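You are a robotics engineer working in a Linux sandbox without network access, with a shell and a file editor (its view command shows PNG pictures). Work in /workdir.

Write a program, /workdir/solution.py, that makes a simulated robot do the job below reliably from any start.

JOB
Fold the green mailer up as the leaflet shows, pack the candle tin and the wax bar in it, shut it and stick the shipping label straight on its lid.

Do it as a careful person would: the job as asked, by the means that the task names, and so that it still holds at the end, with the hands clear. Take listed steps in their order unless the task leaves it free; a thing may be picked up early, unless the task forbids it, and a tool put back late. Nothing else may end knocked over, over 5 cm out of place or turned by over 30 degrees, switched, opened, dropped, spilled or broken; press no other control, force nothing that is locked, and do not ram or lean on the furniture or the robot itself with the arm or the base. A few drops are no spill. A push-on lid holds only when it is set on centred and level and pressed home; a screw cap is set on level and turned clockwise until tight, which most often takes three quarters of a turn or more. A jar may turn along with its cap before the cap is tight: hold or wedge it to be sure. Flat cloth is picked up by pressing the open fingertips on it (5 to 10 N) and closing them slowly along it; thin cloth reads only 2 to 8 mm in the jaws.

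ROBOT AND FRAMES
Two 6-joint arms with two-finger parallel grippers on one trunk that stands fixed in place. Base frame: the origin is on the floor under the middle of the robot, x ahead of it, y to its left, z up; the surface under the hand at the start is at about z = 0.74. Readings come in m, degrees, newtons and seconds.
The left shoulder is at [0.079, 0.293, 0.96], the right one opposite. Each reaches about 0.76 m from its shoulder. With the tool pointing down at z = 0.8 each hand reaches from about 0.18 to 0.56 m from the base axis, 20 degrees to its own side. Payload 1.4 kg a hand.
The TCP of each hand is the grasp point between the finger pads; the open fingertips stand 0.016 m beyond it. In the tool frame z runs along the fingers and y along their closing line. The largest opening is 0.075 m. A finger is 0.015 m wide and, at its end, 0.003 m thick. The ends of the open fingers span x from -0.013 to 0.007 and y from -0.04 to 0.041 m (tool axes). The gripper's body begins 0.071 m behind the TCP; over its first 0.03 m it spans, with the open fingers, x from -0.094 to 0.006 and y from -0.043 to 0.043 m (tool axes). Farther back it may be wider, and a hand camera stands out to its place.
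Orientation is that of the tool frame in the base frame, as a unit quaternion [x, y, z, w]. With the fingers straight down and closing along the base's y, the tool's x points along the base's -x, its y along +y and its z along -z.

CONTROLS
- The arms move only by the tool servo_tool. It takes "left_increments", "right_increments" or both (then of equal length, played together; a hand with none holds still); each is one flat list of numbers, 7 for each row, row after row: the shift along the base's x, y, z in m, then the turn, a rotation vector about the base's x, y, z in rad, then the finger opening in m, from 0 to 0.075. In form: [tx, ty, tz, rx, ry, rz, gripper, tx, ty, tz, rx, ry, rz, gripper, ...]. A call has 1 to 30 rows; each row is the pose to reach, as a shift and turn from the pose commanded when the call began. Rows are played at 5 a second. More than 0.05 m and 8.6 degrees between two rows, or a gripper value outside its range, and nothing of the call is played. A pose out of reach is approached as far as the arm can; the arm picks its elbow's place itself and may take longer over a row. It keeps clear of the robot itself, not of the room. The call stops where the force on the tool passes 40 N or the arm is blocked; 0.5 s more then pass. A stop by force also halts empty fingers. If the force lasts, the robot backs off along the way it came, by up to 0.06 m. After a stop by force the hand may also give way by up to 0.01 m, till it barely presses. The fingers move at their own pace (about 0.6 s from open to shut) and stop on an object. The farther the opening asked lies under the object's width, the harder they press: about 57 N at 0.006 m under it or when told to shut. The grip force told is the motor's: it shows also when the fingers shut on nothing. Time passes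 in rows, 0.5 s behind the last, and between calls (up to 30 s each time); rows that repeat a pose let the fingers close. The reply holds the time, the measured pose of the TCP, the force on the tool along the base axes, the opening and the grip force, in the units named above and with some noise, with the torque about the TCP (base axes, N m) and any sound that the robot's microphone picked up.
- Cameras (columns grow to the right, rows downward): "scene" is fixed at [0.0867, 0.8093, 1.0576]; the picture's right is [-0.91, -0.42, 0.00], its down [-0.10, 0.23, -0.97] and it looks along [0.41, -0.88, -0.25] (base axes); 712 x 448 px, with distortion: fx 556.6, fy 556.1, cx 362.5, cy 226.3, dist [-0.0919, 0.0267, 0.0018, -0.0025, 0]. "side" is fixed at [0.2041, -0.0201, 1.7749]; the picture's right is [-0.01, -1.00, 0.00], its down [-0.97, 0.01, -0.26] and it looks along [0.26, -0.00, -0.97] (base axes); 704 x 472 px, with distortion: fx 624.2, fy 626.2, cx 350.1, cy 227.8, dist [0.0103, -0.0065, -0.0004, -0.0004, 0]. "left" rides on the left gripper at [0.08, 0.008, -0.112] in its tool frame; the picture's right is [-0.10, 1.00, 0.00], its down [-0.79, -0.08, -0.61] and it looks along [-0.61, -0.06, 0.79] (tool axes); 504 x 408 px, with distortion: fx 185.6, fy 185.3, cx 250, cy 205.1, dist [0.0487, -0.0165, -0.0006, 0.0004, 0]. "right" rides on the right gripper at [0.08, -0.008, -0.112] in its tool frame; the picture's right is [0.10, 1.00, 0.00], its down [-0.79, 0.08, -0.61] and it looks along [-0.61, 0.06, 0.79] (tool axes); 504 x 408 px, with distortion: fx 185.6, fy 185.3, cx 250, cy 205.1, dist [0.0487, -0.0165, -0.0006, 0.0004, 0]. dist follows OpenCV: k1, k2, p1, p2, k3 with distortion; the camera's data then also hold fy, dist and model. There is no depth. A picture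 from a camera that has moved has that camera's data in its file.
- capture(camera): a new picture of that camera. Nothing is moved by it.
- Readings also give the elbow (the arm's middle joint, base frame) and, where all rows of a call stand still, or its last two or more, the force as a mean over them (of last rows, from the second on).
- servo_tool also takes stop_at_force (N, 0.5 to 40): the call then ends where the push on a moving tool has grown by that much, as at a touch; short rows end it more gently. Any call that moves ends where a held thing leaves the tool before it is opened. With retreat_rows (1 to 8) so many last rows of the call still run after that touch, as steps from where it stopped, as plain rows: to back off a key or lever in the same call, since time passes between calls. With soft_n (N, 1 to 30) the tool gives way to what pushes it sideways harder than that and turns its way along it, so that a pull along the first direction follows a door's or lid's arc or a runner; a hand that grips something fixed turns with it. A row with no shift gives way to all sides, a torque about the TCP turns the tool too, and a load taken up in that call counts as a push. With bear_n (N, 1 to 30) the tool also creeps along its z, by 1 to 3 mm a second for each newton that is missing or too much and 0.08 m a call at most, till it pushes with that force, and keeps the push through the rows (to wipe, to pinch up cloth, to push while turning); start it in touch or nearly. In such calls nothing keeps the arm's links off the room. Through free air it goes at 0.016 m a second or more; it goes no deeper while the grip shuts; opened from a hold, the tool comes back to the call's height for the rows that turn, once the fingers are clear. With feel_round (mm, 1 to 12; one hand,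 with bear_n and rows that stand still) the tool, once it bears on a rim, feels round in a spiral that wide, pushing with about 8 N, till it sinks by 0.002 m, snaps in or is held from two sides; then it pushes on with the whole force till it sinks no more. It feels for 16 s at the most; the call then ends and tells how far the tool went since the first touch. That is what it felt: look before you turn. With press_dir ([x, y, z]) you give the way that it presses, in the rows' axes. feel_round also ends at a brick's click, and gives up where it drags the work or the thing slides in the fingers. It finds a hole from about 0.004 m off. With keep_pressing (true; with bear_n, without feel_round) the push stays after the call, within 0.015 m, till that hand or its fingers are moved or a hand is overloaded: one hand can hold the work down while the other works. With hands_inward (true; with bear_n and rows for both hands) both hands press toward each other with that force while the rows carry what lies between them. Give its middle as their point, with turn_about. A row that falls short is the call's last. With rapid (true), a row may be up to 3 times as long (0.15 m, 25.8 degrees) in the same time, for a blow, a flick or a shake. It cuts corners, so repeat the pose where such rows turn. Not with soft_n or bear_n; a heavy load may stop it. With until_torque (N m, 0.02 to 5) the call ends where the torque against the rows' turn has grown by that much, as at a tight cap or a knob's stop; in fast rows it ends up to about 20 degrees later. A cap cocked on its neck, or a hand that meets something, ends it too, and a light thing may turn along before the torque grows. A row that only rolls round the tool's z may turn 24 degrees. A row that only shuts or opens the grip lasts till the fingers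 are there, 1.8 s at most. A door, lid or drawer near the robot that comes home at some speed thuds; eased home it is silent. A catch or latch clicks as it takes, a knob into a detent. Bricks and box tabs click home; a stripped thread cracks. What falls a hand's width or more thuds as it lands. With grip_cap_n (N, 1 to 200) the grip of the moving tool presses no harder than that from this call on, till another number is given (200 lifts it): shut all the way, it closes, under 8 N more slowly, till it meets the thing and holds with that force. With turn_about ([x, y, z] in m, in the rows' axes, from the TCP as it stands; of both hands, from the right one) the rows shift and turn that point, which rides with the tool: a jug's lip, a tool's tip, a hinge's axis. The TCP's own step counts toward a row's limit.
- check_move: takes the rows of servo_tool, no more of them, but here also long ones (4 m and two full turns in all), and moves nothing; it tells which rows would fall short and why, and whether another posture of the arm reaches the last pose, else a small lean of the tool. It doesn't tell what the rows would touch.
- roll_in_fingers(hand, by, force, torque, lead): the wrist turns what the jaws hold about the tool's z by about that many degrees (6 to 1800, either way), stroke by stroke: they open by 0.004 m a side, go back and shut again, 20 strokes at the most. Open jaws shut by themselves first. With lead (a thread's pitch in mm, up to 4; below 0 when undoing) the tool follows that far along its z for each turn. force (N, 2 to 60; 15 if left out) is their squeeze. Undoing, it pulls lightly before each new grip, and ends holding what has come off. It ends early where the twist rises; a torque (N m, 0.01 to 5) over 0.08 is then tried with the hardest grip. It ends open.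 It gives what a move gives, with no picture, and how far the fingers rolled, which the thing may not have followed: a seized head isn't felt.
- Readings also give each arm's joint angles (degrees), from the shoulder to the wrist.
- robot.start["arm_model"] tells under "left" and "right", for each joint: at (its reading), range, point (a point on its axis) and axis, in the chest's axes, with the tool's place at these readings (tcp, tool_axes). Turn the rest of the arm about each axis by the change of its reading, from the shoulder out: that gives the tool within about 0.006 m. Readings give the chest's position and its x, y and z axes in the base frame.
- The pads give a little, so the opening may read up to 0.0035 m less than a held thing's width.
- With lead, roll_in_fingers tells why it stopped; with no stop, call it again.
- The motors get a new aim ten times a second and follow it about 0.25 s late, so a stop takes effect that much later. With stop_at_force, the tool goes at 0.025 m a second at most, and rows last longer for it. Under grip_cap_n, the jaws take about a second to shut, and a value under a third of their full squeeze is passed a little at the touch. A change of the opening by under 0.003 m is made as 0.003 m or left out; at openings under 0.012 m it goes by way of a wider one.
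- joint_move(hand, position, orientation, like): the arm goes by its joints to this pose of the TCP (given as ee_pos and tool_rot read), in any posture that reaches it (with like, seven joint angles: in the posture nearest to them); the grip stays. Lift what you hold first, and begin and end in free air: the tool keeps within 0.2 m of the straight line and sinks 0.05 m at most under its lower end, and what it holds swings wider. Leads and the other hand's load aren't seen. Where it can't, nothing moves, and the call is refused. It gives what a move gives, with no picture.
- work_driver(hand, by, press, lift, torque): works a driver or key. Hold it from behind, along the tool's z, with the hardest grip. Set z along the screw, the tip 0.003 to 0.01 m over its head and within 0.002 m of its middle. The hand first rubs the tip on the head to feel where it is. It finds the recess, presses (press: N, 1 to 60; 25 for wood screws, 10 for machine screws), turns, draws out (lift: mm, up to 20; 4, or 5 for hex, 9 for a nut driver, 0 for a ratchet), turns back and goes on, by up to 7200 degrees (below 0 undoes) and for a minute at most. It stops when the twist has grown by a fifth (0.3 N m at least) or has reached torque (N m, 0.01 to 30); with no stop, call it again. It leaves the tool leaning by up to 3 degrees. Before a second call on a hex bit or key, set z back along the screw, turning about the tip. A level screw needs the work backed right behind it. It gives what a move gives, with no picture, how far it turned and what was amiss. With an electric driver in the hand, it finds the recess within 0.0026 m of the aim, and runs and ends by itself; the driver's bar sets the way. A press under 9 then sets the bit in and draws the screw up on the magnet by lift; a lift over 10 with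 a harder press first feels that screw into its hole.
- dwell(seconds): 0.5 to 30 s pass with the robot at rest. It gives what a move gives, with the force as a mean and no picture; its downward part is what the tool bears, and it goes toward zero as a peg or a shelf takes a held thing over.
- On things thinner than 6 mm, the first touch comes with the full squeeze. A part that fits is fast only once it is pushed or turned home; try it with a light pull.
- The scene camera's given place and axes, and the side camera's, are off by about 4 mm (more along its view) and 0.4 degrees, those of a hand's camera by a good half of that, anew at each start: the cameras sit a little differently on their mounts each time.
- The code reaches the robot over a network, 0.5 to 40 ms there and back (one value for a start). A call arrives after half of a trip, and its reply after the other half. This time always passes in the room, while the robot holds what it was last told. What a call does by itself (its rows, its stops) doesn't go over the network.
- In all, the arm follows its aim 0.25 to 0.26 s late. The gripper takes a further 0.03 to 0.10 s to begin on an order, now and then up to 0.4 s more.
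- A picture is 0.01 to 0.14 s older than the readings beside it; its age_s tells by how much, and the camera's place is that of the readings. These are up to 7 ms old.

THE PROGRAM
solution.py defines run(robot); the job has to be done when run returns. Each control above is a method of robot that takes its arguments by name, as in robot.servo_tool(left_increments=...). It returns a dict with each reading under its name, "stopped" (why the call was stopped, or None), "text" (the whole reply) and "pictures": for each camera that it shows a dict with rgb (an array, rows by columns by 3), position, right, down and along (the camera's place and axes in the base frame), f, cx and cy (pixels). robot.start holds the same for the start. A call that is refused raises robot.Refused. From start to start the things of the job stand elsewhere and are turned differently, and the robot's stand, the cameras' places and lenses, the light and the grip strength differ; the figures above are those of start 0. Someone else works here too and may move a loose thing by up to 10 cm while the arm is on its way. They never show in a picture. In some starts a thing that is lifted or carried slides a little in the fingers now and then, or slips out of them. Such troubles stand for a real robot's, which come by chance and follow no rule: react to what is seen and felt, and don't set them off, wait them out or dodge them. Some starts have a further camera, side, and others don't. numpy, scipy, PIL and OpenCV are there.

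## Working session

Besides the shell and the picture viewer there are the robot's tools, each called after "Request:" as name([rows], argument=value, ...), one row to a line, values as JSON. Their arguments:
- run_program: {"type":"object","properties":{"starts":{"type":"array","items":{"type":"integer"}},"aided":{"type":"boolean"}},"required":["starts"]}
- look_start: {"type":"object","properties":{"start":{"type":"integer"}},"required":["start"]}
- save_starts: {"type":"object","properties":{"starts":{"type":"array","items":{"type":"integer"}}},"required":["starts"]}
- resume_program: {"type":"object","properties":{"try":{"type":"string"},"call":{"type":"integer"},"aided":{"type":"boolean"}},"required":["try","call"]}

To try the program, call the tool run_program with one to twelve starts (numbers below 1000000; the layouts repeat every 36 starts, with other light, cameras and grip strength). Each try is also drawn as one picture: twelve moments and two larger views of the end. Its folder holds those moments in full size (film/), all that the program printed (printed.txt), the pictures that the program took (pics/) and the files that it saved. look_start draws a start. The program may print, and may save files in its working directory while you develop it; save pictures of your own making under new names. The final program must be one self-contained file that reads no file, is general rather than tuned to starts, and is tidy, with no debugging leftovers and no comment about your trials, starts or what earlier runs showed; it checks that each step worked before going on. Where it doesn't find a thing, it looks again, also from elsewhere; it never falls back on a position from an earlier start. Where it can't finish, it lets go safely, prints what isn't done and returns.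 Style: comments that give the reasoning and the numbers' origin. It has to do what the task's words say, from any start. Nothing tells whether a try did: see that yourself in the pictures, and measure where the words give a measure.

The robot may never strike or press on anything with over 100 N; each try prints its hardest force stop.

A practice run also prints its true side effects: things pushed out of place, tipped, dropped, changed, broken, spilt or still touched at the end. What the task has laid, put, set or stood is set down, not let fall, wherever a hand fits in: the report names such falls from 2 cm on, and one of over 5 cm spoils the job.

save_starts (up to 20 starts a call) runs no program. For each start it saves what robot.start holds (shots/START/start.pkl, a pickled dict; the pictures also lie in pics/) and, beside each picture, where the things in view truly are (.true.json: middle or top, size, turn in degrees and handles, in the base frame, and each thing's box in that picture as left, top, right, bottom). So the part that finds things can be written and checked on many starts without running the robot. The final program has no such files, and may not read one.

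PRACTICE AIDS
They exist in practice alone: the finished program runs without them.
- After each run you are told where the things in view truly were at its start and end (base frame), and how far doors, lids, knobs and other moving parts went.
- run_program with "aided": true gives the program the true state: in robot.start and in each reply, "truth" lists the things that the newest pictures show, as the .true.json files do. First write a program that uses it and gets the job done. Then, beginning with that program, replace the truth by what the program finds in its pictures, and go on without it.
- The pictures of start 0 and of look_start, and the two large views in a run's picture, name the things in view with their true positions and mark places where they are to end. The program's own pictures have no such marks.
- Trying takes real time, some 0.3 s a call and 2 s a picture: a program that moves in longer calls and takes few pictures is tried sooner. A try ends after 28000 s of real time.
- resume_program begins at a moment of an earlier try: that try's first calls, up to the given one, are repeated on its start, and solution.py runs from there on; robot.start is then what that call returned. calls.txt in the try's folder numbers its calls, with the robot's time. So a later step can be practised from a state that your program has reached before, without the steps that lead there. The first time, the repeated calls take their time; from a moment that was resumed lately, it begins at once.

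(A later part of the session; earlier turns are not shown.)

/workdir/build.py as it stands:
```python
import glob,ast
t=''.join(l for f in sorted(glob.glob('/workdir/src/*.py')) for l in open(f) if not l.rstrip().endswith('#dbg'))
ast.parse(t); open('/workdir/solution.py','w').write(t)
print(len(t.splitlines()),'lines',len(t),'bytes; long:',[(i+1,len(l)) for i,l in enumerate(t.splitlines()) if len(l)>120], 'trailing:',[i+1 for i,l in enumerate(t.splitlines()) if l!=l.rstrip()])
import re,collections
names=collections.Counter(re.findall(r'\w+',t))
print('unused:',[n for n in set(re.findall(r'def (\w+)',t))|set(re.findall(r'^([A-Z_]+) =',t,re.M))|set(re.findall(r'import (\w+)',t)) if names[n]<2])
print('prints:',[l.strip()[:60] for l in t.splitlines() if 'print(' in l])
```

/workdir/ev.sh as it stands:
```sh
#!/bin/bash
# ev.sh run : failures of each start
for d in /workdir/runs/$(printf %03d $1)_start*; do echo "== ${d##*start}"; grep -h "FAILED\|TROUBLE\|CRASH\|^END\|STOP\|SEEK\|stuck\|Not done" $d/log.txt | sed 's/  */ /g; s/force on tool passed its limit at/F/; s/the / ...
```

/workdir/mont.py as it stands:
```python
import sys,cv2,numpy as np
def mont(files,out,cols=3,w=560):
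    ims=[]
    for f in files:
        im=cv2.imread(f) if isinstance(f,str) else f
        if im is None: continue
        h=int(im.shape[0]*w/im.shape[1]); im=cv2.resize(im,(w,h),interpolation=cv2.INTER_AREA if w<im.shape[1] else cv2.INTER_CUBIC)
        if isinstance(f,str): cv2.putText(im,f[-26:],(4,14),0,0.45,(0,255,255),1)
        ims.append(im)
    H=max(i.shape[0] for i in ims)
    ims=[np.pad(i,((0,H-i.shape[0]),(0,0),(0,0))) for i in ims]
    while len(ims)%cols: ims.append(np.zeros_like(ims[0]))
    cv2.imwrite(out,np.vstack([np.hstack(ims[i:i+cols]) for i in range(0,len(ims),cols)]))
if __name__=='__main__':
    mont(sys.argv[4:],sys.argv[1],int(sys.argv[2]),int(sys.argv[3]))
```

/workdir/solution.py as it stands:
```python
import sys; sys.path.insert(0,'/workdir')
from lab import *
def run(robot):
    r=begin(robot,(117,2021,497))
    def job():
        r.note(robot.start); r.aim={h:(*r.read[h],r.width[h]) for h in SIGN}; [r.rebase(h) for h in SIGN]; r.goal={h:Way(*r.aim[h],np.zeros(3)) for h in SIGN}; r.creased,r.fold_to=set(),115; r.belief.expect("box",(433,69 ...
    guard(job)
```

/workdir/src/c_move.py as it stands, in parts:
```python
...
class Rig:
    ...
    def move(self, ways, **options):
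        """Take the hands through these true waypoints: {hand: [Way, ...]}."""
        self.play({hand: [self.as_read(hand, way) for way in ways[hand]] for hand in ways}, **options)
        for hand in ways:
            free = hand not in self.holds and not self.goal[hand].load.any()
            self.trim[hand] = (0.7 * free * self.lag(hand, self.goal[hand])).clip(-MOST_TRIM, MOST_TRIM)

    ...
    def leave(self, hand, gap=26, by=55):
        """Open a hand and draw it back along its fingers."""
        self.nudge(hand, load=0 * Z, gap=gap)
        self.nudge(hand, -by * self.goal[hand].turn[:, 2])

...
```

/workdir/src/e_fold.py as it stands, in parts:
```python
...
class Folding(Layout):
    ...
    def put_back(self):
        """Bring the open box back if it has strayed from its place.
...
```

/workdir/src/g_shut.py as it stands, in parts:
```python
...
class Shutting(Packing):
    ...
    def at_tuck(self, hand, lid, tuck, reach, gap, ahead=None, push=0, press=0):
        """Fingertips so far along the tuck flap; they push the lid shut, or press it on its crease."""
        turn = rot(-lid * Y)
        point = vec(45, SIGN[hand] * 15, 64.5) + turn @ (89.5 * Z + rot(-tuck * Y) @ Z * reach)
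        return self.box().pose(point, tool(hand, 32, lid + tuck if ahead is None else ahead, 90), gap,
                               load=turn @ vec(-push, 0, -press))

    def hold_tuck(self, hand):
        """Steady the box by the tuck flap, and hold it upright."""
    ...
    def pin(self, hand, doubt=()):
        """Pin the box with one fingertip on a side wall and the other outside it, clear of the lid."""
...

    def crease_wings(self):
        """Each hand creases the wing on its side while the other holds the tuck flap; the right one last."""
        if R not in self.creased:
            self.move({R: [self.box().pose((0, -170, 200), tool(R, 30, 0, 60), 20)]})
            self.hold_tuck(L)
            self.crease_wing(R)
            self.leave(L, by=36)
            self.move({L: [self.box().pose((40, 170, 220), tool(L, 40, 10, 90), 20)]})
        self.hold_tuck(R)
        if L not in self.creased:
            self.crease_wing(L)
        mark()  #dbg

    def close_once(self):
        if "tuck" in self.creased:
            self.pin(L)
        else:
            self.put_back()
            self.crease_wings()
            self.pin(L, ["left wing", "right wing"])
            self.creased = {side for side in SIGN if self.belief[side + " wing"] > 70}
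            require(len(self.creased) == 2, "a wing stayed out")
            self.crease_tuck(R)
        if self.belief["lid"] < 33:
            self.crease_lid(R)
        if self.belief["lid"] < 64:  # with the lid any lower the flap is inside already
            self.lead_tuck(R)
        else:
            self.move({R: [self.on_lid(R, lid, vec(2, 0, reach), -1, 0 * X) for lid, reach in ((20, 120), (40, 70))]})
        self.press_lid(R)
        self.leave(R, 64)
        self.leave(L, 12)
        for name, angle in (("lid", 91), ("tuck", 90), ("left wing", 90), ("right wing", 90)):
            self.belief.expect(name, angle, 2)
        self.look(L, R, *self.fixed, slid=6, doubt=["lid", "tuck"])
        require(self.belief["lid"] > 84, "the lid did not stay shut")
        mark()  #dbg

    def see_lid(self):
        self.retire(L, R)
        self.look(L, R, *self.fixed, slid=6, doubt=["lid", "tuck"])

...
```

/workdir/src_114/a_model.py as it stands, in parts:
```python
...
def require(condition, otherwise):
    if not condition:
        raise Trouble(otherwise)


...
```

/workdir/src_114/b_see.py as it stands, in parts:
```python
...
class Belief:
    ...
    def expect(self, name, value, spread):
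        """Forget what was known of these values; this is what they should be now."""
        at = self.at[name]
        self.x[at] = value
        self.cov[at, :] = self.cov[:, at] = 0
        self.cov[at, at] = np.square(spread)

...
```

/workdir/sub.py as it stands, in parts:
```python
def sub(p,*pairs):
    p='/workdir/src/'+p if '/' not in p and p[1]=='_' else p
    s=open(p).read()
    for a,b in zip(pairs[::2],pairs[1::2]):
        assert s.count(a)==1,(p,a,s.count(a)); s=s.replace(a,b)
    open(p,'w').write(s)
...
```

```bash
cd /workdir && cat > /tmp/e.py <<'E'
from sub import *
sub('g_shut.py','''    def crease_wings(self):''','''    def raise_lid(self):
        """Bend a lid back that leans too far for its wings to clear the walls; unpinned, the box would tip."""
        self.pin(L)
        self.hold_tuck(R)
        self.move({R: [self.at_tuck(R, lid, 0, 22, 0) for lid in (-15, -30, -10, 8)]}, step=10)
        self.leave(R, by=36)
        self.leave(L, 12)
        self.belief.expect("lid", 12, 6)
        self.see_lid()
        require(self.belief["lid"] < 25, "the lid hangs over the box")

    def crease_wings(self):''','''        else:
            self.put_back()
''','''        else:
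            if self.belief["lid"] > 25:
                self.raise_lid()
            self.put_back()
''')
E
PYTHONPATH=/workdir python3 /tmp/e.py; grep -n "def leave" -A10 src/c_move.py | cut -d- -f2-
```

```text
210:    def leave(self, hand, gap=26, by=55):
        """Open a hand and draw it back along its fingers."""
        self.nudge(hand, load=0 * Z, gap=gap)
        self.nudge(hand, -by * self.goal[hand].turn[:, 2])

    def retire(self, *hands):
        """Let go, back out along the fingers, and wait high up beside the box."""
        for hand in hands:
            self.holds.pop(hand, None)
            with suppress(Trouble):
                gap = np.clip(self.width[hand] + 16, 45 * (self.goal[hand].gap == 0), 75)
```

Request:
resume_program(try="114_start2021", call=507, aided=true)

```text
start 2021: the program ran to its end; ended at 1077 s after 382 calls; force stops 0; side effects: none; picture: runs/121_start2021/film.png
truly, at the start (base frame, m): green mailer middle [0.376, 0.122, 0.741], turned -66.0 degrees; candle tin middle [0.327, 0.472, 0.75], turned -60.0 degrees; green mailer inside top [0.38, 0.124, 0.743], turned -66.0 degrees; wax bar middle [0.517, 0.379, 0.749], turned -30.0 degrees; shipping label middle [0.504, -0.11, 0.815], turned -114.0 degrees; green mailer right front ear middle [0.35, -0.009, 0.741], turned to -0.0 degrees (shut 90.0, open 0.0); green mailer front wall middle [0.305, 0.091, 0.741], turned to 0.0 degrees (shut 90.0, open 0.0); green mailer right outer wall middle [0.426, 0.007, 0.741], turned to -0.0 degrees (shut 90.0, open 0.0); green mailer right wall top middle [0.44, -0.025, 0.741], turned to -0.0 degrees (shut 90.0, open 0.0); green mailer right inner wall middle [0.453, -0.056, 0.741], turned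 to -0.0 degrees (shut 90.0, open 0.0); green mailer left front ear middle [0.262, 0.193, 0.741], turned to -0.0 degrees (shut 90.0, open 0.0); folded teal t-shirt middle [0.442, 0.685, 0.771], turned -89.0 degrees; green mailer right back ear middle [0.49, 0.052, 0.741], turned to 0.0 degrees (shut 90.0, open 0.0); green mailer back wall middle [0.448, 0.153, 0.741], turned to -0.0 degrees (shut 90.0, open 0.0); folded blue t-shirt middle [0.445, 0.689, 0.75], turned -91.0 degrees; green mailer left outer wall middle [0.326, 0.237, 0.741], turned to -0.0 degrees (shut 90.0, open 0.0)
truly, at the end (base frame, m): shipping label middle [0.427, 0.053, 0.804], turned -90.0 degrees; green mailer left wall top middle [0.431, 0.163, 0.804], turned to 93.7 degrees (shut 90.0, open 0.0); green mailer right wall top middle [0.431, -0.017, 0.804], turned to 93.9 degrees (shut 90.0, open 0.0); green mailer right front ear middle [0.404, -0.017, 0.772], turned to 89.4 degrees (shut 90.0, open 0.0); green mailer left outer wall middle [0.431, 0.167, 0.773], turned to 89.6 degrees (shut 90.0, open 0.0); green mailer right outer wall middle [0.431, -0.02, 0.773], turned to 89.6 degrees (shut 90.0, open 0.0); green mailer left inner wall middle [0.431, 0.16, 0.773], turned to 85.7 degrees (shut 90.0, open 0.0); green mailer right lid wing middle [0.433, -0.008, 0.78], turned to 91.8 degrees (shut 90.0, open 0.0); green mailer right inner wall middle [0.431, -0.013, 0.773], turned to 85.4 degrees (shut 90.0, open 0.0); green mailer lid middle [0.431, 0.073, 0.802], turned to 91.5 degrees (shut 90.0, open 0.0); green mailer front wall middle [0.384, 0.073, 0.773], turned to 89.2 degrees (shut 90.0, open 0.0); green mailer tuck flap middle [0.387, 0.073, 0.772], turned to 88.1 degrees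 (shut 90.0, open 0.0); label feeder middle [0.544, -0.128, 0.777], turned -114.0 degrees; green mailer back wall middle [0.477, 0.073, 0.773], turned to 91.2 degrees (shut 90.0, open 0.0)
truly, parts that move: green mailer right front ear turns from 90 (shut) to 0 (open) degrees: -0 at the start, -0 to 89.4 on the way, 89.4 at the end; green mailer front wall turns from 90 (shut) to 0 (open) degrees: 0 at the start, 0 to 90.5 on the way, 89.2 at the end; green mailer right outer wall turns from 90 (shut) to 0 (open) degrees: -0 at the start, -0 to 89.6 on the way, 89.6 at the end; green mailer right wall top turns from 90 (shut) to 0 (open) degrees: -0 at the start, -0 to 94.1 on the way, 93.9 at the end; green mailer right inner wall turns from 90 (shut) to 0 (open) degrees: -0 at the start, -0 to 85.4 on the way, 85.4 at the end; green mailer left front ear turns from 90 (shut) to 0 (open) degrees: -0 at the start, -0 to 90.3 on the way, 90.2 at the end; green mailer right back ear turns from 90 (shut) to 0 (open) degrees: 0 at the start, 0 to 89.4 on the way, 89.4 at the end; green mailer back wall turns from 90 (shut) to 0 (open) degrees: -0 at the start, -0 to 91.3 on the way, 91.2 at the end
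```

```bash
cd /workdir; f=runs/121_start2021/log.txt; wc -l $f; CUT=170 ./ev.sh 121; grep -v EXTRA $f | sed -n '4,$p' | grep -E "see |chose|MARK|flap|lid=|\) *$" | sed -E 's/ [lr]\([^)]*\)~\([^)]*\)F\([^)]*\)g[0-9]+//; s/~\([^)]*\)//' | cut -c1-120 | head -36
```

```text
364 runs/121_start2021/log.txt
== 2021
 SEEK 503 (25 15 1 0 0 -21)
 FAILED 535 finger missed side wall ('require', 30)
 SEEK 554 (5 -15 0 0 0 -6)
 SEEK 581 (5 -10 0 0 0 -6)
 stuck 867 0.91 (0 0 0)
END 879 lab(-4 -20 64 0) lid=92 tuck=88 F=89 B=91 Lwing=89 Rwing=92
t 508 pin:61 L(-31 110 78)F(-7 -1 1)g12 | (457 80 0 0 -17)
  see 511 pin:62 544 Rwing=0/-4 err(0 -3 -1 -0 -0 0) 
t 514 pin:63 L(-34 97 71)F(-8 -0 2)g12 | (461 75 0 0 -22)
t 517 pin:63 L(-46 91 62)F(0 1 2)g12 | Lwing=2 (463 68 0 0 -25)
t 533 pin:64 L(-47 91 56)F(-4 3 6)g12 | (463 65 -0 0 -26) wax(4 37)
  FAILED 535 the finger missed the side wall ('require', 30)
t 536 see_lid:193 L(-45 97 47)F(3 2 -3)g28 | (462 62 -0 0 -24)
  SEEK 554 (5 -15 0 0 0 -6)
  chose 554 lid 41>41/40 tuck 0>0/1
  see 554 see_lid:194 617 Rwing=0/-4 err(-0 -3 0 -0 -0 0) 
  see 558 pin:62 499 Rwing=0/-4 err(-0 -3 0 -0 -0 0) 
t 560 pin:63 L(-26 99 72)F(0 0 1)g12 | (463 58 -0 0 -26)
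t 561 pin:63 L(-34 95 67)F(4 0 -1)g12 | can(18 -25)
t 562 pin:63 L(-34 93 65)F(6 2 -1)g12 | (464 55 -0 0 -29)
  SEEK 581 (5 -10 0 0 0 -6)
  see 581 hold_tuck:43 424 Rwing=0/-4 err(-2 -4 -0 -0 -0 1) Lfe=89
  chose 583 lid 41>41/40 tuck 3>3/1
  see 583 hold_tuck:47 329 Rwing=0/-4 err(-2 -4 -0 -0 -0 -0) 
t 588 hold_tuck:49 R(-29 -20 146)F(-4 -6 -1)g2 | tuck=2 lid=42 (464 52 0 0 -29)
t 589 hold_tuck:51 R(48 -20 176)F(-4 -3 2)g2 | tuck=-1 lid=6 B=87
t 590 raise_lid:145 R(26 -18 175)F(3 2 2)g2 | tuck=-4 lid=12 B=90 (467 52 2 1 -28)
t 591 raise_lid:146 R(27 -19 174)F(-2 -1 -2)g26 | tuck=-1 lid=6
  chose 605 lid 12>12/5 tuck 0>0/-0
  see 605 see_lid:194 584 Ltop=98/94 Rwing=0/-4 err(-1 -4 1 -0 -0 -0) 
  see 609 follow:32 242 Ltop=98/94 Rwing=0/-4 err(-2 -3 1 -0 -0 0) 
t 614 grip_front:150 L(-47 50 41)F(7 -0 -0)g3 | (471 51 -0 0 -30)
t 616 steer:25 L(-52 50 40)F(3 0 5)g2 | (432 74 2 2 -1)
t 618 let_go:57 L(-59 50 39)F(1 -0 -2)g25 | lid=3 (429 74 -0 0 -1)
  chose 622 F 88>88/90
  see 622 set_down:416 336 lid=9/3 Ltop=98/94 err(0 -4 0 -0 -0 0) 
MARK 622 set_down:419
  see 627 hold_tuck:43 454 lid=8/3 Ltop=98/94 Rwing=0/-4 err(0 -3 0 -0 -0 -0) 
t 632 hold_tuck:49 L(30 11 174)F(0 -2 2)g2 | lid=8
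t 633 hold_tuck:51 L(48 10 176)F(-4 -0 3)g2 | tuck=2 lid=1
t 634 crease_wing:16 R(71 -167 113)F(-6 2 1)g21 | lid=-1
  see 657 hold_tuck:43 424 lid=5/0 Ltop=98/94 err(0 -3 -0 -0 -0 -1) 
```

```bash
cd /workdir && grep -h "^END" runs/117_start2021/log.txt; python3 build.py && cp solution.py sol_122.py && rm -rf src_122 && cp -r src src_122 && diff sol_114.py solution.py | grep -c '^[<>]'; python3 -m pyflakes solution.py 2>&1 | head -5; python3 -c "import solution"; grep -n -i -E "#dbg|truth|open\(|pickle|imwrite" solution.py; awk 'length>120' solution.py | wc -l; cat check.py | head -40
```

```text
END 769 lab(-3 -20 64 1) lid=92 tuck=88 F=89 B=91 Lwing=93 Rwing=97
2064 lines 103283 bytes; long: [] trailing: []
unused: ['__getitem__', 'numpy', 'run']
prints: ['print(f"Trying again, because {trouble}.")', 'print(f"Not done: {\', \'.join(list(steps)[done:])}, because {']
42
python3.13: No module named pyflakes
0
"""check.py RUN : the last look into the open box, and the last look at the lid, of each start"""
import sys,glob,json,cv2,numpy as np,os
from mont import mont
tiles=[]
for d in sorted(glob.glob('runs/%03d_start*'%int(sys.argv[1]))):
    if os.path.exists(d+'/printed.txt') and 'Not done' in open(d+'/printed.txt').read(): continue
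    fs=sorted(glob.glob(d+'/pics/*_left.png'),key=lambda f:int(os.path.basename(f).split('_')[0])); best=None
    for f in fs:
        j=json.load(open(f[:-3]+'json')); j=j.get('camera_data',j); p,a=np.array(j['position']),np.array(j['along'])
        if abs(p[1])<0.09 and a[0]>0.7 and 0.86<p[2]<0.96 and p[0]<0.36: best=f
    a=(255*(cv2.imread(best)[35:155,130:380]/255.)**0.55).astype(np.uint8)
    t=a; cv2.putText(t,d.split('start')[1],(3,14),0,0.5,(0,255,255),1); tiles.append(t)
mont(tiles,'v/a.png',4,250)
```

Request:
run_program(starts=[3036,3037,3039,3040,3042,3045,3046,3047,3049,3051,3053,3059])

```text
start 3036: the program ran to its end; ended at 830 s after 767 calls; force stops 0; side effects: none; picture: runs/122_start3036/film.png
truly, at the start (base frame, m): green mailer middle [0.451, 0.124, 0.741], turned -62.0 degrees; candle tin middle [0.506, 0.386, 0.75], turned -77.0 degrees; green mailer inside top [0.454, 0.125, 0.743], turned -62.0 degrees; wax bar middle [0.643, 0.379, 0.749], turned -54.0 degrees; shipping label middle [0.578, -0.314, 0.815], turned -80.0 degrees; green mailer left inner wall middle [0.36, 0.295, 0.741], turned to -0.0 degrees (shut 90.0, open 0.0); green mailer left wall top middle [0.376, 0.265, 0.741], turned to -0.0 degrees (shut 90.0, open 0.0); green mailer left outer wall middle [0.392, 0.234, 0.741], turned to -0.0 degrees (shut 90.0, open 0.0); green mailer left front ear middle [0.332, 0.185, 0.741], turned to -0.0 degrees (shut 90.0, open 0.0); green mailer left back ear middle [0.467, 0.257, 0.741], turned to 0.0 degrees (shut 90.0, open 0.0); green mailer right front ear middle [0.435, -0.009, 0.741], turned to -0.0 degrees (shut 90.0, open 0.0); green mailer front wall middle [0.382, 0.087, 0.741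], turned to 0.0 degrees (shut 90.0, open 0.0); green mailer left lid wing middle [0.537, 0.288, 0.741], turned to 0.0 degrees (shut 90.0, open 0.0); green mailer back wall middle [0.52, 0.16, 0.741], turned to -0.0 degrees (shut 90.0, open 0.0); green mailer right outer wall middle [0.509, 0.013, 0.741], turned to -0.0 degrees (shut 90.0, open 0.0); green mailer right wall top middle [0.525, -0.018, 0.741], turned to -0.0 degrees (shut 90.0, open 0.0)
truly, at the end (base frame, m): shipping label middle [0.427, -0.013, 0.804], turned -92.0 degrees; green mailer right wall top middle [0.429, -0.083, 0.804], turned to 94.7 degrees (shut 90.0, open 0.0); green mailer left wall top middle [0.436, 0.097, 0.804], turned to 94.4 degrees (shut 90.0, open 0.0); green mailer right front ear middle [0.402, -0.082, 0.772], turned to 89.4 degrees (shut 90.0, open 0.0); green mailer right outer wall middle [0.429, -0.086, 0.773], turned to 89.6 degrees (shut 90.0, open 0.0); green mailer left outer wall middle [0.436, 0.101, 0.773], turned to 89.6 degrees (shut 90.0, open 0.0); green mailer right lid wing middle [0.431, -0.075, 0.78], turned to 89.0 degrees (shut 90.0, open 0.0); green mailer right inner wall middle [0.429, -0.079, 0.773], turned to 84.6 degrees (shut 90.0, open 0.0); green mailer left inner wall middle [0.436, 0.094, 0.773], turned to 84.9 degrees (shut 90.0, open 0.0); green mailer lid middle [0.433, 0.007, 0.802], turned to 91.5 degrees (shut 90.0, open 0.0); green mailer front wall middle [0.386, 0.009, 0.773], turned to 89.2 degrees (shut 90.0, open 0.0); green mailer tuck flap middle [0.389, 0.009, 0.772], turned to 88.1 degrees (shut 90.0, open 0.0); green mailer back wall middle [0.478, 0.006, 0.773], turned to 91.2 degrees (shut 90.0, open 0.0); label feeder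 middle [0.622, -0.306, 0.777], turned -80.0 degrees
truly, parts that move: green mailer left inner wall turns from 90 (shut) to 0 (open) degrees: -0 at the start, -0 to 108 on the way, 84.9 at the end; green mailer left wall top turns from 90 (shut) to 0 (open) degrees: -0 at the start, -0 to 100.9 on the way, 94.4 at the end; green mailer left outer wall turns from 90 (shut) to 0 (open) degrees: -0 at the start, -0.8 to 91.2 on the way, 89.6 at the end; green mailer left front ear turns from 90 (shut) to 0 (open) degrees: -0 at the start, -0 to 148 on the way, 89.4 at the end; green mailer left back ear turns from 90 (shut) to 0 (open) degrees: 0 at the start, 0 to 124.2 on the way, 89.8 at the end; green mailer right front ear turns from 90 (shut) to 0 (open) degrees: -0 at the start, -0 to 152.2 on the way, 89.4 at the end; green mailer front wall turns from 90 (shut) to 0 (open) degrees: 0 at the start, -28.8 to 111.8 on the way, 89.2 at the end; green mailer left lid wing turns from 90 (shut) to 0 (open) degrees: 0 at the start, 0 to 172 on the way, 93.6 at the end

start 3037: the program ran to its end; ended at 939 s after 917 calls; force stops 0; side effects: none; picture: runs/122_start3037/film.png
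truly, at the start (base frame, m): green mailer middle [0.488, 0.045, 0.741], turned 118.0 degrees; candle tin middle [0.682, 0.337, 0.75], turned -88.0 degrees; green mailer inside top [0.484, 0.043, 0.743], turned 118.0 degrees; wax bar middle [0.571, 0.271, 0.749], turned -94.0 degrees; shipping label middle [0.596, -0.249, 0.815], turned -70.0 degrees; green mailer tuck flap middle [0.288, -0.063, 0.741], turned to -0.0 degrees (shut 90.0, open 0.0); green mailer lid middle [0.352, -0.028, 0.741], turned to -0.0 degrees (shut 90.0, open 0.0); green mailer left lid wing middle [0.402, -0.12, 0.741], turned to 0.0 degrees (shut 90.0, open 0.0); green mailer back wall middle [0.419, 0.008, 0.741], turned to -0.0 degrees (shut 90.0, open 0.0); green mailer left back ear middle [0.473, -0.088, 0.741], turned to 0.0 degrees (shut 90.0, open 0.0); green mailer right lid wing middle [0.303, 0.064, 0.741], turned to 0.0 degrees (shut 90.0, open 0.0); folded teal t-shirt middle [0.542, 0.635, 0.771], turned -89.0 degrees; green mailer right back ear middle [0.368, 0.106, 0.741], turned to 0.0 degrees (shut 90.0, open 0.0); folded blue t-shirt middle [0.545, 0.64, 0.75], turned -91.0 degrees; green mailer left outer wall middle [0.547, -0.065, 0.741], turned to -0.0 degrees (shut 90.0, open 0.0); green mailer left wall top middle [0.564, -0.095, 0.741], turned to -0.0 degrees (shut 90.0, open 0.0)
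truly, at the end (base frame, m): shipping label middle [0.446, -0.013, 0.804], turned -96.0 degrees; green mailer right wall top middle [0.44, -0.084, 0.804], turned to 93.7 degrees (shut 90.0, open 0.0); green mailer left wall top middle [0.461, 0.095, 0.804], turned to 94.3 degrees (shut 90.0, open 0.0); green mailer right front ear middle [0.414, -0.081, 0.772], turned to 89.4 degrees (shut 90.0, open 0.0); green mailer right outer wall middle [0.44, -0.088, 0.773], turned to 89.6 degrees (shut 90.0, open 0.0); green mailer right lid wing middle [0.443, -0.075, 0.78], turned to 92.7 degrees (shut 90.0, open 0.0); green mailer right inner wall middle [0.441, -0.081, 0.773], turned to 85.6 degrees (shut 90.0, open 0.0); green mailer left outer wall middle [0.461, 0.098, 0.773], turned to 89.6 degrees (shut 90.0, open 0.0); green mailer left inner wall middle [0.461, 0.091, 0.773], turned to 85.0 degrees (shut 90.0, open 0.0); green mailer front wall middle [0.404, 0.011, 0.773], turned to 89.2 degrees (shut 90.0, open 0.0); green mailer tuck flap middle [0.407, 0.01, 0.772], turned to 88.1 degrees (shut 90.0, open 0.0); green mailer lid middle [0.451, 0.005, 0.802], turned to 91.5 degrees (shut 90.0, open 0.0); green mailer back wall middle [0.496, 0.0, 0.773], turned to 91.2 degrees (shut 90.0, open 0.0); label feeder middle [0.637, -0.234, 0.777], turned -70.0 degrees
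truly, parts that move: green mailer tuck flap turns from 90 (shut) to 0 (open) degrees: -0 at the start, -2.6 to 115 on the way, 88.1 at the end; green mailer lid turns from 90 (shut) to 0 (open) degrees: -0 at the start, -19.8 to 91.5 on the way, 91.5 at the end; green mailer left lid wing turns from 90 (shut) to 0 (open) degrees: 0 at the start, 0 to 172 on the way, 89 at the end; green mailer back wall turns from 90 (shut) to 0 (open) degrees: -0 at the start, -0 to 118.3 on the way, 91.2 at the end; green mailer left back ear turns from 90 (shut) to 0 (open) degrees: 0 at the start, -0.1 to 125.7 on the way, 89.9 at the end; green mailer right lid wing turns from 90 (shut) to 0 (open) degrees: 0 at the start, 0 to 172 on the way, 92.7 at the end; green mailer right back ear turns from 90 (shut) to 0 (open) degrees: 0 at the start, -0.5 to 144 on the way, 89.4 at the end; green mailer left outer wall turns from 90 (shut) to 0 (open) degrees: -0 at the start, -0 to 91.9 on the way, 89.6 at the end

start 3039: the program ran to its end; ended at 796 s after 729 calls; force stops 0; side effects: none; picture: runs/122_start3039/film.png
truly, at the start (base frame, m): green mailer middle [0.336, -0.006, 0.741], turned -78.0 degrees; candle tin middle [0.315, 0.319, 0.75], turned 108.0 degrees; green mailer inside top [0.34, -0.005, 0.743], turned -78.0 degrees; wax bar middle [0.437, 0.314, 0.749], turned -19.0 degrees; shipping label middle [0.477, -0.394, 0.815], turned -105.0 degrees; green mailer left wall top middle [0.303, 0.151, 0.741], turned to -0.0 degrees (shut 90.0, open 0.0); green mailer left outer wall middle [0.311, 0.116, 0.741], turned to -0.0 degrees (shut 90.0, open 0.0); green mailer left inner wall middle [0.296, 0.184, 0.741], turned to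 -0.0 degrees (shut 90.0, open 0.0); green mailer left front ear middle [0.239, 0.086, 0.741], turned to -0.0 degrees (shut 90.0, open 0.0); green mailer left back ear middle [0.388, 0.118, 0.741], turned to 0.0 degrees (shut 90.0, open 0.0); green mailer right front ear middle [0.284, -0.129, 0.741], turned to -0.0 degrees (shut 90.0, open 0.0); green mailer front wall middle [0.26, -0.022, 0.741], turned to -0.0 degrees (shut 90.0, open 0.0); green mailer right outer wall middle [0.362, -0.128, 0.741], turned to -0.0 degrees (shut 90.0, open 0.0); green mailer left lid wing middle [0.465, 0.128, 0.741], turned to 0.0 degrees (shut 90.0, open 0.0); green mailer right wall top middle [0.369, -0.162, 0.741], turned to -0.0 degrees (shut 90.0, open 0.0); green mailer back wall middle [0.413, 0.01, 0.741], turned to -0.0 degrees (shut 90.0, open 0.0)
truly, at the end (base frame, m): shipping label middle [0.454, -0.008, 0.804], turned -89.0 degrees; green mailer left wall top middle [0.458, 0.098, 0.804], turned to 94.1 degrees (shut 90.0, open 0.0); green mailer right wall top middle [0.458, -0.082, 0.804], turned to 94.2 degrees (shut 90.0, open 0.0); green mailer right front ear middle [0.431, -0.082, 0.772], turned to 89.4 degrees (shut 90.0, open 0.0); green mailer left outer wall middle [0.458, 0.101, 0.773], turned to 89.6 degrees (shut 90.0, open 0.0); green mailer left inner wall middle [0.458, 0.094, 0.773], turned to 85.2 degrees (shut 90.0, open 0.0); green mailer right outer wall middle [0.458, -0.086, 0.773], turned to 89.6 degrees (shut 90.0, open 0.0); green mailer right lid wing middle [0.46, -0.074, 0.78], turned to 89.5 degrees (shut 90.0, open 0.0); green mailer right inner wall middle [0.458, -0.078, 0.773], turned to 85.2 degrees (shut 90.0, open 0.0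); green mailer front wall middle [0.411, 0.008, 0.773], turned to 89.2 degrees (shut 90.0, open 0.0); green mailer tuck flap middle [0.414, 0.008, 0.772], turned to 88.1 degrees (shut 90.0, open 0.0); green mailer lid middle [0.458, 0.008, 0.802], turned to 91.5 degrees (shut 90.0, open 0.0); green mailer back wall middle [0.504, 0.008, 0.773], turned to 91.2 degrees (shut 90.0, open 0.0); label feeder middle [0.519, -0.405, 0.777], turned -104.0 degrees; folded teal t-shirt middle [0.442, 0.485, 0.771], turned -89.0 degrees; folded blue t-shirt middle [0.445, 0.489, 0.75], turned -91.0 degrees
truly, parts that move: green mailer left wall top turns from 90 (shut) to 0 (open) degrees: -0 at the start, -0 to 102.2 on the way, 94.1 at the end; green mailer left outer wall turns from 90 (shut) to 0 (open) degrees: -0 at the start, -0 to 91.5 on the way, 89.6 at the end; green mailer left inner wall turns from 90 (shut) to 0 (open) degrees: -0 at the start, -0 to 111.1 on the way, 85.2 at the end; green mailer left front ear turns from 90 (shut) to 0 (open) degrees: -0 at the start, -0 to 154.7 on the way, 89.4 at the end; green mailer left back ear turns from 90 (shut) to 0 (open) degrees: 0 at the start, -0.1 to 125.8 on the way, 89.9 at the end; green mailer right front ear turns from 90 (shut) to 0 (open) degrees: -0 at the start, -0 to 144.8 on the way, 89.4 at the end; green mailer front wall turns from 90 (shut) to 0 (open) degrees: -0 at the start, -25.6 to 112 on the way, 89.2 at the end; green mailer right outer wall turns from 90 (shut) to 0 (open) degrees: -0 at the start, -7.2 to 90.3 on the way, 89.6 at the end

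start 3040: the program ran to its end; ended at 860 s after 782 calls; force stops 0; side effects: none; picture: runs/122_start3040/film.png
truly, at the start (base frame, m): green mailer middle [0.478, -0.036, 0.741], turned -62.0 degrees; candle tin middle [0.428, 0.285, 0.75], turned 74.0 degrees; green mailer inside top [0.481, -0.034, 0.743], turned -62.0 degrees; wax bar middle [0.482, 0.201, 0.749], turned 0.0 degrees; shipping label middle [0.641, -0.399, 0.815], turned -82.0 degrees; green mailer left inner wall middle [0.385, 0.134, 0.741], turned to -0.0 degrees (shut 90.0, open 0.0); green mailer left wall top middle [0.401, 0.105, 0.741], turned to -0.0 degrees (shut 90.0, open 0.0); green mailer left front ear middle [0.358, 0.025, 0.741], turned to -0.0 degrees (shut 90.0, open 0.0); green mailer left outer wall middle [0.418, 0.074, 0.741], turned to -0.0 degrees (shut 90.0, open 0.0); green mailer left back ear middle [0.492, 0.097, 0.741], turned to 0.0 degrees (shut 90.0, open 0.0); green mailer front wall middle [0.409, -0.073, 0.741], turned to 0.0 degrees (shut 90.0, open 0.0); green mailer right front ear middle [0.463, -0.169, 0.741], turned to -0.0 degrees (shut 90.0, open 0.0); green mailer left lid wing middle [0.563, 0.129, 0.741], turned to 0.0 degrees (shut 90.0, open 0.0); green mailer back wall middle [0.546, 0.001, 0.741], turned to -0.0 degrees (shut 90.0, open 0.0); green mailer right outer wall middle [0.537, -0.146, 0.741], turned to -0.0 degrees (shut 90.0, open 0.0); green mailer right wall top middle [0.554, -0.177, 0.741], turned to -0.0 degrees (shut 90.0, open 0.0)
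truly, at the end (base frame, m): shipping label middle [0.457, -0.035, 0.804], turned -92.0 degrees; green mailer right wall top middle [0.457, -0.107, 0.804], turned to 94.2 degrees (shut 90.0, open 0.0); green mailer left wall top middle [0.464, 0.073, 0.804], turned to 93.7 degrees (shut 90.0, open 0.0); green mailer right front ear middle [0.43, -0.106, 0.772], turned to 89.4 degrees (shut 90.0, open 0.0); green mailer right outer wall middle [0.457, -0.11, 0.773], turned to 89.6 degrees (shut 90.0, open 0.0); green mailer left outer wall middle [0.464, 0.077, 0.773], turned to 89.6 degrees (shut 90.0, open 0.0); green mailer right lid wing middle [0.46, -0.098, 0.78], turned to 92.6 degrees (shut 90.0, open 0.0); green mailer left inner wall middle [0.464, 0.07, 0.773], turned to 85.6 degrees (shut 90.0, open 0.0); green mailer right inner wall middle [0.457, -0.103, 0.773], turned to 85.1 degrees (shut 90.0, open 0.0); green mailer front wall middle [0.414, -0.015, 0.773], turned to 89.2 degrees (shut 90.0, open 0.0); green mailer tuck flap middle [0.417, -0.015, 0.772], turned to 88.1 degrees (shut 90.0, open 0.0); green mailer lid middle [0.461, -0.017, 0.802], turned to 91.5 degrees (shut 90.0, open 0.0); green mailer back wall middle [0.506, -0.019, 0.773], turned to 91.2 degrees (shut 90.0, open 0.0); label feeder middle [0.685, -0.392, 0.777], turned -82.0 degrees; folded teal t-shirt middle [0.542, 0.535, 0.771], turned -89.0 degrees; folded blue t-shirt middle [0.545, 0.539, 0.75], turned -91.0 degrees
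truly, parts that move: green mailer left inner wall turns from 90 (shut) to 0 (open) degrees: -0 at the start, -0 to 109.4 on the way, 85.6 at the end; green mailer left wall top turns from 90 (shut) to 0 (open) degrees: -0 at the start, -0 to 101.4 on the way, 93.7 at the end; green mailer left front ear turns from 90 (shut) to 0 (open) degrees: -0 at the start, -0 to 139.7 on the way, 90 at the end; green mailer left outer wall turns from 90 (shut) to 0 (open) degrees: -0 at the start, -0 to 90.4 on the way, 89.6 at the end; green mailer left back ear turns from 90 (shut) to 0 (open) degrees: 0 at the start, 0 to 121.1 on the way, 90 at the end; green mailer front wall turns from 90 (shut) to 0 (open) degrees: 0 at the start, -28.3 to 112.1 on the way, 89.2 at the end; green mailer right front ear turns from 90 (shut) to 0 (open) degrees: -0 at the start, -0 to 144.5 on the way, 89.4 at the end; green mailer left lid wing turns from 90 (shut) to 0 (open) degrees: 0 at the start, 0 to 172 on the way, 92.3 at the end

start 3042: the program ran to its end; ended at 922 s after 911 calls; force stops 0; side effects: none; picture: runs/122_start3042/film.png
truly, at the start (base frame, m): green mailer middle [0.521, -0.042, 0.741], turned 128.0 degrees; candle tin middle [0.46, 0.294, 0.75], turned 82.0 degrees; green mailer inside top [0.518, -0.045, 0.743], turned 128.0 degrees; wax bar middle [0.667, 0.323, 0.749], turned 159.0 degrees; shipping label middle [0.584, -0.333, 0.815], turned -108.0 degrees; green mailer tuck flap middle [0.343, -0.183, 0.741], turned to -0.0 degrees (shut 90.0, open 0.0); green mailer lid middle [0.4, -0.138, 0.741], turned to -0.0 degrees (shut 90.0, open 0.0); green mailer left lid wing middle [0.465, -0.22, 0.741], turned to 0.0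 degrees (shut 90.0, open 0.0); green mailer right lid wing middle [0.335, -0.055, 0.741], turned to 0.0 degrees (shut 90.0, open 0.0); green mailer back wall middle [0.46, -0.091, 0.741], turned to -0.0 degrees (shut 90.0, open 0.0); green mailer left back ear middle [0.529, -0.176, 0.741], turned to 0.0 degrees (shut 90.0, open 0.0); green mailer right back ear middle [0.393, -0.003, 0.741], turned to 0.0 degrees (shut 90.0, open 0.0); folded teal t-shirt middle [0.542, 0.535, 0.771], turned -89.0 degrees; folded blue t-shirt middle [0.545, 0.539, 0.75], turned -91.0 degrees; green mailer left outer wall middle [0.599, -0.14, 0.741], turned to -0.0 degrees (shut 90.0, open 0.0); green mailer right outer wall middle [0.443, 0.056, 0.741], turned to -0.0 degrees (shut 90.0, open 0.0)
truly, at the end (base frame, m): shipping label middle [0.437, -0.015, 0.804], turned -93.0 degrees; green mailer right wall top middle [0.433, -0.085, 0.804], turned to 94.1 degrees (shut 90.0, open 0.0); green mailer left wall top middle [0.447, 0.095, 0.804], turned to 94.2 degrees (shut 90.0, open 0.0); green mailer right front ear middle [0.407, -0.083, 0.772], turned to 89.4 degrees (shut 90.0, open 0.0); green mailer right outer wall middle [0.433, -0.088, 0.773], turned to 89.6 degrees (shut 90.0, open 0.0); green mailer right lid wing middle [0.436, -0.076, 0.78], turned to 91.7 degrees (shut 90.0, open 0.0); green mailer left outer wall middle [0.448, 0.098, 0.773], turned to 89.6 degrees (shut 90.0, open 0.0); green mailer right inner wall middle [0.434, -0.081, 0.773], turned to 85.2 degrees (shut 90.0, open 0.0); green mailer left inner wall middle [0.447, 0.091, 0.773], turned to 85.1 degrees (shut 90.0, open 0.0); green mailer front wall middle [0.394, 0.009, 0.773], turned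 to 89.2 degrees (shut 90.0, open 0.0); green mailer lid middle [0.441, 0.005, 0.802], turned to 91.5 degrees (shut 90.0, open 0.0); green mailer tuck flap middle [0.397, 0.008, 0.772], turned to 88.1 degrees (shut 90.0, open 0.0); green mailer back wall middle [0.486, 0.001, 0.773], turned to 91.2 degrees (shut 90.0, open 0.0); label feeder middle [0.626, -0.347, 0.777], turned -108.0 degrees; folded teal t-shirt middle [0.542, 0.535, 0.771], turned -89.0 degrees; folded blue t-shirt middle [0.545, 0.539, 0.75], turned -91.0 degrees
truly, parts that move: green mailer tuck flap turns from 90 (shut) to 0 (open) degrees: -0 at the start, -2.9 to 115.9 on the way, 88.1 at the end; green mailer lid turns from 90 (shut) to 0 (open) degrees: -0 at the start, -20.4 to 91.5 on the way, 91.5 at the end; green mailer left lid wing turns from 90 (shut) to 0 (open) degrees: 0 at the start, 0 to 172 on the way, 93.8 at the end; green mailer right lid wing turns from 90 (shut) to 0 (open) degrees: 0 at the start, 0 to 172 on the way, 91.7 at the end; green mailer back wall turns from 90 (shut) to 0 (open) degrees: -0 at the start, -0 to 115.6 on the way, 91.2 at the end; green mailer left back ear turns from 90 (shut) to 0 (open) degrees: 0 at the start, 0 to 121.9 on the way, 89.8 at the end; green mailer right back ear turns from 90 (shut) to 0 (open) degrees: 0 at the start, 0 to 126.5 on the way, 89.4 at the end; green mailer left outer wall turns from 90 (shut) to 0 (open) degrees: -0 at the start, -0 to 90.4 on the way, 89.6 at the end

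start 3045: the program ran to its end; ended at 855 s after 740 calls; force stops 0; side effects: none; picture: runs/122_start3045/film.png
truly, at the start (base frame, m): green mailer middle [0.461, 0.064, 0.741], turned -73.0 degrees; candle tin middle [0.658, 0.315, 0.75], turned -79.0 degrees; green mailer inside top [0.465, 0.066, 0.743], turned -73.0 degrees; wax bar middle [0.57, 0.405, 0.749], turned -70.0 degrees; shipping label middle [0.628, -0.243, 0.815], turned -96.0 degrees; green mailer right front ear middle [0.421, -0.064, 0.741], turned to -0.0 degrees (shut 90.0, open 0.0); green mailer front wall middle [0.387, 0.041, 0.741], turned to 0.0 degrees (shut 90.0, open 0.0); green mailer right outer wall middle [0.498, -0.055, 0.741], turned to -0.0 degrees (shut 90.0, open 0.0); green mailer right wall top middle [0.508, -0.088, 0.741], turned to -0.0 degrees (shut 90.0, open 0.0); green mailer right inner wall middle [0.519, -0.121, 0.741], turned to -0.0 degrees (shut 90.0, open 0.0); green mailer left front ear middle [0.355, 0.147, 0.741], turned to -0.0 degrees (shut 90.0, open 0.0); green mailer left wall top middle [0.414, 0.217, 0.741], turned to -0.0 degrees (shut 90.0, open 0.0); green mailer left inner wall middle [0.403, 0.249, 0.741], turned to -0.0 degrees (shut 90.0, open 0.0); green mailer left outer wall middle [0.424, 0.184, 0.741], turned to -0.0 degrees (shut 90.0, open 0.0); green mailer right back ear middle [0.567, -0.018, 0.741], turned to 0.0 degrees (shut 90.0, open 0.0); green mailer back wall middle [0.536, 0.088, 0.741], turned to -0.0 degrees (shut 90.0, open 0.0)
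truly, at the end (base frame, m): shipping label middle [0.462, -0.014, 0.804], turned -92.0 degrees; green mailer right wall top middle [0.456, -0.085, 0.804], turned to 94.2 degrees (shut 90.0, open 0.0); green mailer left wall top middle [0.468, 0.096, 0.804], turned to 94.3 degrees (shut 90.0, open 0.0); green mailer right front ear middle [0.43, -0.083, 0.772], turned to 89.4 degrees (shut 90.0, open 0.0); green mailer right outer wall middle [0.456, -0.088, 0.773], turned to 89.6 degrees (shut 90.0, open 0.0); green mailer right lid wing middle [0.459, -0.076, 0.78], turned to 90.3 degrees (shut 90.0, open 0.0); green mailer right inner wall middle [0.457, -0.081, 0.773], turned to 85.1 degrees (shut 90.0, open 0.0); green mailer left outer wall middle [0.468, 0.099, 0.773], turned to 89.6 degrees (shut 90.0, open 0.0); green mailer left inner wall middle [0.468, 0.092, 0.773], turned to 85.0 degrees (shut 90.0, open 0.0); green mailer front wall middle [0.415, 0.008, 0.773], turned to 89.2 degrees (shut 90.0, open 0.0); green mailer tuck flap middle [0.418, 0.008, 0.772], turned to 88.1 degrees (shut 90.0, open 0.0); green mailer lid middle [0.462, 0.005, 0.802], turned to 91.5 degrees (shut 90.0, open 0.0); green mailer back wall middle [0.508, 0.003, 0.773], turned to 91.2 degrees (shut 90.0, open 0.0); label feeder middle [0.672, -0.247, 0.777], turned -96.0 degrees
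truly, parts that move: green mailer right front ear turns from 90 (shut) to 0 (open) degrees: -0 at the start, -0 to 159.4 on the way, 89.4 at the end; green mailer front wall turns from 90 (shut) to 0 (open) degrees: 0 at the start, -26.1 to 111.8 on the way, 89.2 at the end; green mailer right outer wall turns from 90 (shut) to 0 (open) degrees: -0 at the start, -6.8 to 90.4 on the way, 89.6 at the end; green mailer right wall top turns from 90 (shut) to 0 (open) degrees: -0 at the start, -0 to 98.9 on the way, 94.2 at the end; green mailer right inner wall turns from 90 (shut) to 0 (open) degrees: -0 at the start, -0 to 110.2 on the way, 85.1 at the end; green mailer left front ear turns from 90 (shut) to 0 (open) degrees: -0 at the start, -0 to 146.6 on the way, 90 at the end; green mailer left wall top turns from 90 (shut) to 0 (open) degrees: -0 at the start, -0 to 101.2 on the way, 94.3 at the end; green mailer left inner wall turns from 90 (shut) to 0 (open) degrees: -0 at the start, -0 to 104.5 on the way, 85 at the end

start 3046: the program ran to its end; ended at 972 s after 922 calls; force stops 0; side effects: none; picture: runs/122_start3046/film.png
truly, at the start (base frame, m): green mailer middle [0.482, -0.071, 0.741], turned 57.0 degrees; candle tin middle [0.447, 0.192, 0.75], turned 47.0 degrees; green mailer inside top [0.478, -0.069, 0.743], turned 57.0 degrees; wax bar middle [0.591, 0.188, 0.749], turned -18.0 degrees; shipping label middle [0.586, -0.436, 0.815], turned -83.0 degrees; green mailer left inner wall middle [0.376, -0.234, 0.741], turned to -0.0 degrees (shut 90.0, open 0.0); green mailer left wall top middle [0.395, -0.206, 0.741], turned to -0.0 degrees (shut 90.0, open 0.0); green mailer left outer wall middle [0.414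, -0.176, 0.741], turned to -0.0 degrees (shut 90.0, open 0.0); green mailer left back ear middle [0.358, -0.122, 0.741], turned to 0.0 degrees (shut 90.0, open 0.0); green mailer left lid wing middle [0.296, -0.076, 0.741], turned to 0.0 degrees (shut 90.0, open 0.0); green mailer left front ear middle [0.486, -0.205, 0.741], turned to -0.0 degrees (shut 90.0, open 0.0); green mailer tuck flap middle [0.291, 0.052, 0.741], turned to -0.0 degrees (shut 90.0, open 0.0); green mailer right lid wing middle [0.41, 0.1, 0.741], turned to 0.0 degrees (shut 90.0, open 0.0); green mailer lid middle [0.352, 0.013, 0.741], turned to -0.0 degrees (shut 90.0, open 0.0); green mailer back wall middle [0.416, -0.029, 0.741], turned to -0.0 degrees (shut 90.0, open 0.0); green mailer right back ear middle [0.477, 0.063, 0.741], turned to 0.0 degrees (shut 90.0, open 0.0)
truly, at the end (base frame, m): shipping label middle [0.444, -0.042, 0.804], turned -94.0 degrees; green mailer right wall top middle [0.437, -0.111, 0.804], turned to 94.1 degrees (shut 90.0, open 0.0); green mailer left wall top middle [0.456, 0.068, 0.804], turned to 94.5 degrees (shut 90.0, open 0.0); green mailer right front ear middle [0.41, -0.108, 0.772], turned to 89.4 degrees (shut 90.0, open 0.0); green mailer right outer wall middle [0.437, -0.114, 0.773], turned to 89.6 degrees (shut 90.0, open 0.0); green mailer right lid wing middle [0.44, -0.102, 0.78], turned to 91.7 degrees (shut 90.0, open 0.0); green mailer right inner wall middle [0.437, -0.107, 0.773], turned to 85.2 degrees (shut 90.0, open 0.0); green mailer left outer wall middle [0.456, 0.072, 0.773], turned to 89.6 degrees (shut 90.0, open 0.0); green mailer left lid wing middle [0.457, 0.059, 0.78], turned to 92.3 degrees (shut 90.0, open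 0.0); green mailer left inner wall middle [0.456, 0.065, 0.773], turned to 84.8 degrees (shut 90.0, open 0.0); green mailer front wall middle [0.4, -0.016, 0.773], turned to 89.2 degrees (shut 90.0, open 0.0); green mailer tuck flap middle [0.403, -0.017, 0.772], turned to 88.1 degrees (shut 90.0, open 0.0); green mailer lid middle [0.447, -0.021, 0.802], turned to 91.5 degrees (shut 90.0, open 0.0); green mailer back wall middle [0.492, -0.026, 0.773], turned to 91.2 degrees (shut 90.0, open 0.0); folded teal t-shirt middle [0.492, 0.485, 0.771], turned -89.0 degrees; folded blue t-shirt middle [0.495, 0.489, 0.75], turned -91.0 degrees
truly, parts that move: green mailer left inner wall turns from 90 (shut) to 0 (open) degrees: -0 at the start, -0 to 109.5 on the way, 84.8 at the end; green mailer left wall top turns from 90 (shut) to 0 (open) degrees: -0 at the start, -0 to 101.3 on the way, 94.5 at the end; green mailer left outer wall turns from 90 (shut) to 0 (open) degrees: -0 at the start, -0 to 90.4 on the way, 89.6 at the end; green mailer left back ear turns from 90 (shut) to 0 (open) degrees: 0 at the start, 0 to 123.1 on the way, 89.7 at the end; green mailer left lid wing turns from 90 (shut) to 0 (open) degrees: 0 at the start, 0 to 172 on the way, 92.3 at the end; green mailer left front ear turns from 90 (shut) to 0 (open) degrees: -0 at the start, -0.1 to 150.1 on the way, 89.7 at the end; green mailer tuck flap turns from 90 (shut) to 0 (open) degrees: -0 at the start, -3.7 to 119.5 on the way, 88.1 at the end; green mailer right lid wing turns from 90 (shut) to 0 (open) degrees: 0 at the start, 0 to 172 on the way, 91.7 at the end
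Trying again, because the fingers missed the wax bar.

start 3047: the program ran to its end; ended at 865 s after 763 calls; force stops 0; side effects: none; picture: runs/122_start3047/film.png
truly, at the start (base frame, m): green mailer middle [0.484, 0.115, 0.741], turned -99.0 degrees; candle tin middle [0.687, 0.344, 0.75], turned 28.0 degrees; green mailer inside top [0.488, 0.114, 0.743], turned -99.0 degrees; wax bar middle [0.41, 0.361, 0.749], turned -93.0 degrees; shipping label middle [0.438, -0.342, 0.815], turned -76.0 degrees; green mailer left front ear middle [0.425, 0.235, 0.741], turned to -0.0 degrees (shut 90.0, open 0.0); green mailer front wall middle [0.407, 0.126, 0.741], turned to 0.0 degrees (shut 90.0, open 0.0); green mailer left outer wall middle [0.502, 0.238, 0.741], turned to -0.0 degrees (shut 90.0, open 0.0); green mailer left wall top middle [0.508, 0.273, 0.741], turned to -0.0 degrees (shut 90.0, open 0.0); green mailer right front ear middle [0.392, 0.017, 0.741], turned to -0.0 degrees (shut 90.0, open 0.0); green mailer left inner wall middle [0.513, 0.306, 0.741], turned to -0.0 degrees (shut 90.0, open 0.0); green mailer right inner wall middle [0.455, -0.077, 0.741], turned to -0.0 degrees (shut 90.0, open 0.0); green mailer right wall top middle [0.46, -0.043, 0.741], turned to -0.0 degrees (shut 90.0, open 0.0); green mailer right outer wall middle [0.465, -0.009, 0.741], turned to -0.0 degrees (shut 90.0, open 0.0); green mailer left back ear middle [0.576, 0.212, 0.741], turned to 0.0 degrees (shut 90.0, open 0.0); green mailer back wall middle [0.561, 0.103, 0.741], turned to -0.0 degrees (shut 90.0, open 0.0)
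truly, at the end (base frame, m): shipping label middle [0.448, -0.018, 0.804], turned -97.0 degrees; green mailer right wall top middle [0.436, -0.086, 0.804], turned to 93.7 degrees (shut 90.0, open 0.0); green mailer left wall top middle [0.464, 0.092, 0.804], turned to 94.5 degrees (shut 90.0, open 0.0); green mailer right front ear middle [0.41, -0.082, 0.772], turned to 89.4 degrees (shut 90.0, open 0.0); green mailer right outer wall middle [0.436, -0.09, 0.773], turned to 89.6 degrees (shut 90.0, open 0.0); green mailer right lid wing middle [0.44, -0.079, 0.78], turned to 89.2 degrees (shut 90.0, open 0.0); green mailer right inner wall middle [0.437, -0.083, 0.773], turned to 85.6 degrees (shut 90.0, open 0.0); green mailer left outer wall middle [0.465, 0.095, 0.773], turned to 89.6 degrees (shut 90.0, open 0.0); green mailer left inner wall middle [0.464, 0.088, 0.773], turned to 84.9 degrees (shut 90.0, open 0.0); label feeder middle [0.481, -0.331, 0.777], turned -76.0 degrees; green mailer front wall middle [0.404, 0.01, 0.773], turned to 89.2 degrees (shut 90.0, open 0.0); green mailer tuck flap middle [0.407, 0.009, 0.772], turned to 88.1 degrees (shut 90.0, open 0.0); green mailer lid middle [0.451, 0.003, 0.802], turned to 91.5 degrees (shut 90.0, open 0.0); green mailer back wall middle [0.496, -0.004, 0.773], turned to 91.2 degrees (shut 90.0, open 0.0)
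truly, parts that move: green mailer left front ear turns from 90 (shut) to 0 (open) degrees: -0 at the start, -0 to 153.8 on the way, 89.4 at the end; green mailer front wall turns from 90 (shut) to 0 (open) degrees: 0 at the start, -25.9 to 112.3 on the way, 89.2 at the end; green mailer left outer wall turns from 90 (shut) to 0 (open) degrees: -0 at the start, -0 to 90.4 on the way, 89.6 at the end; green mailer left wall top turns from 90 (shut) to 0 (open) degrees: -0 at the start, -0 to 101.9 on the way, 94.5 at the end; green mailer right front ear turns from 90 (shut) to 0 (open) degrees: -0 at the start, -0 to 161.1 on the way, 89.4 at the end; green mailer left inner wall turns from 90 (shut) to 0 (open) degrees: -0 at the start, -0 to 107.5 on the way, 84.9 at the end; green mailer right inner wall turns from 90 (shut) to 0 (open) degrees: -0 at the start, -0 to 110.3 on the way, 85.6 at the end; green mailer right wall top turns from 90 (shut) to 0 (open) degrees: -0 at the start, -0 to 98.5 on the way, 93.7 at the end

start 3049: the program ran to its end; ended at 481 s after 416 calls; force stops 1, the hardest at 40 N; side effects: none; picture: runs/122_start3049/film.png
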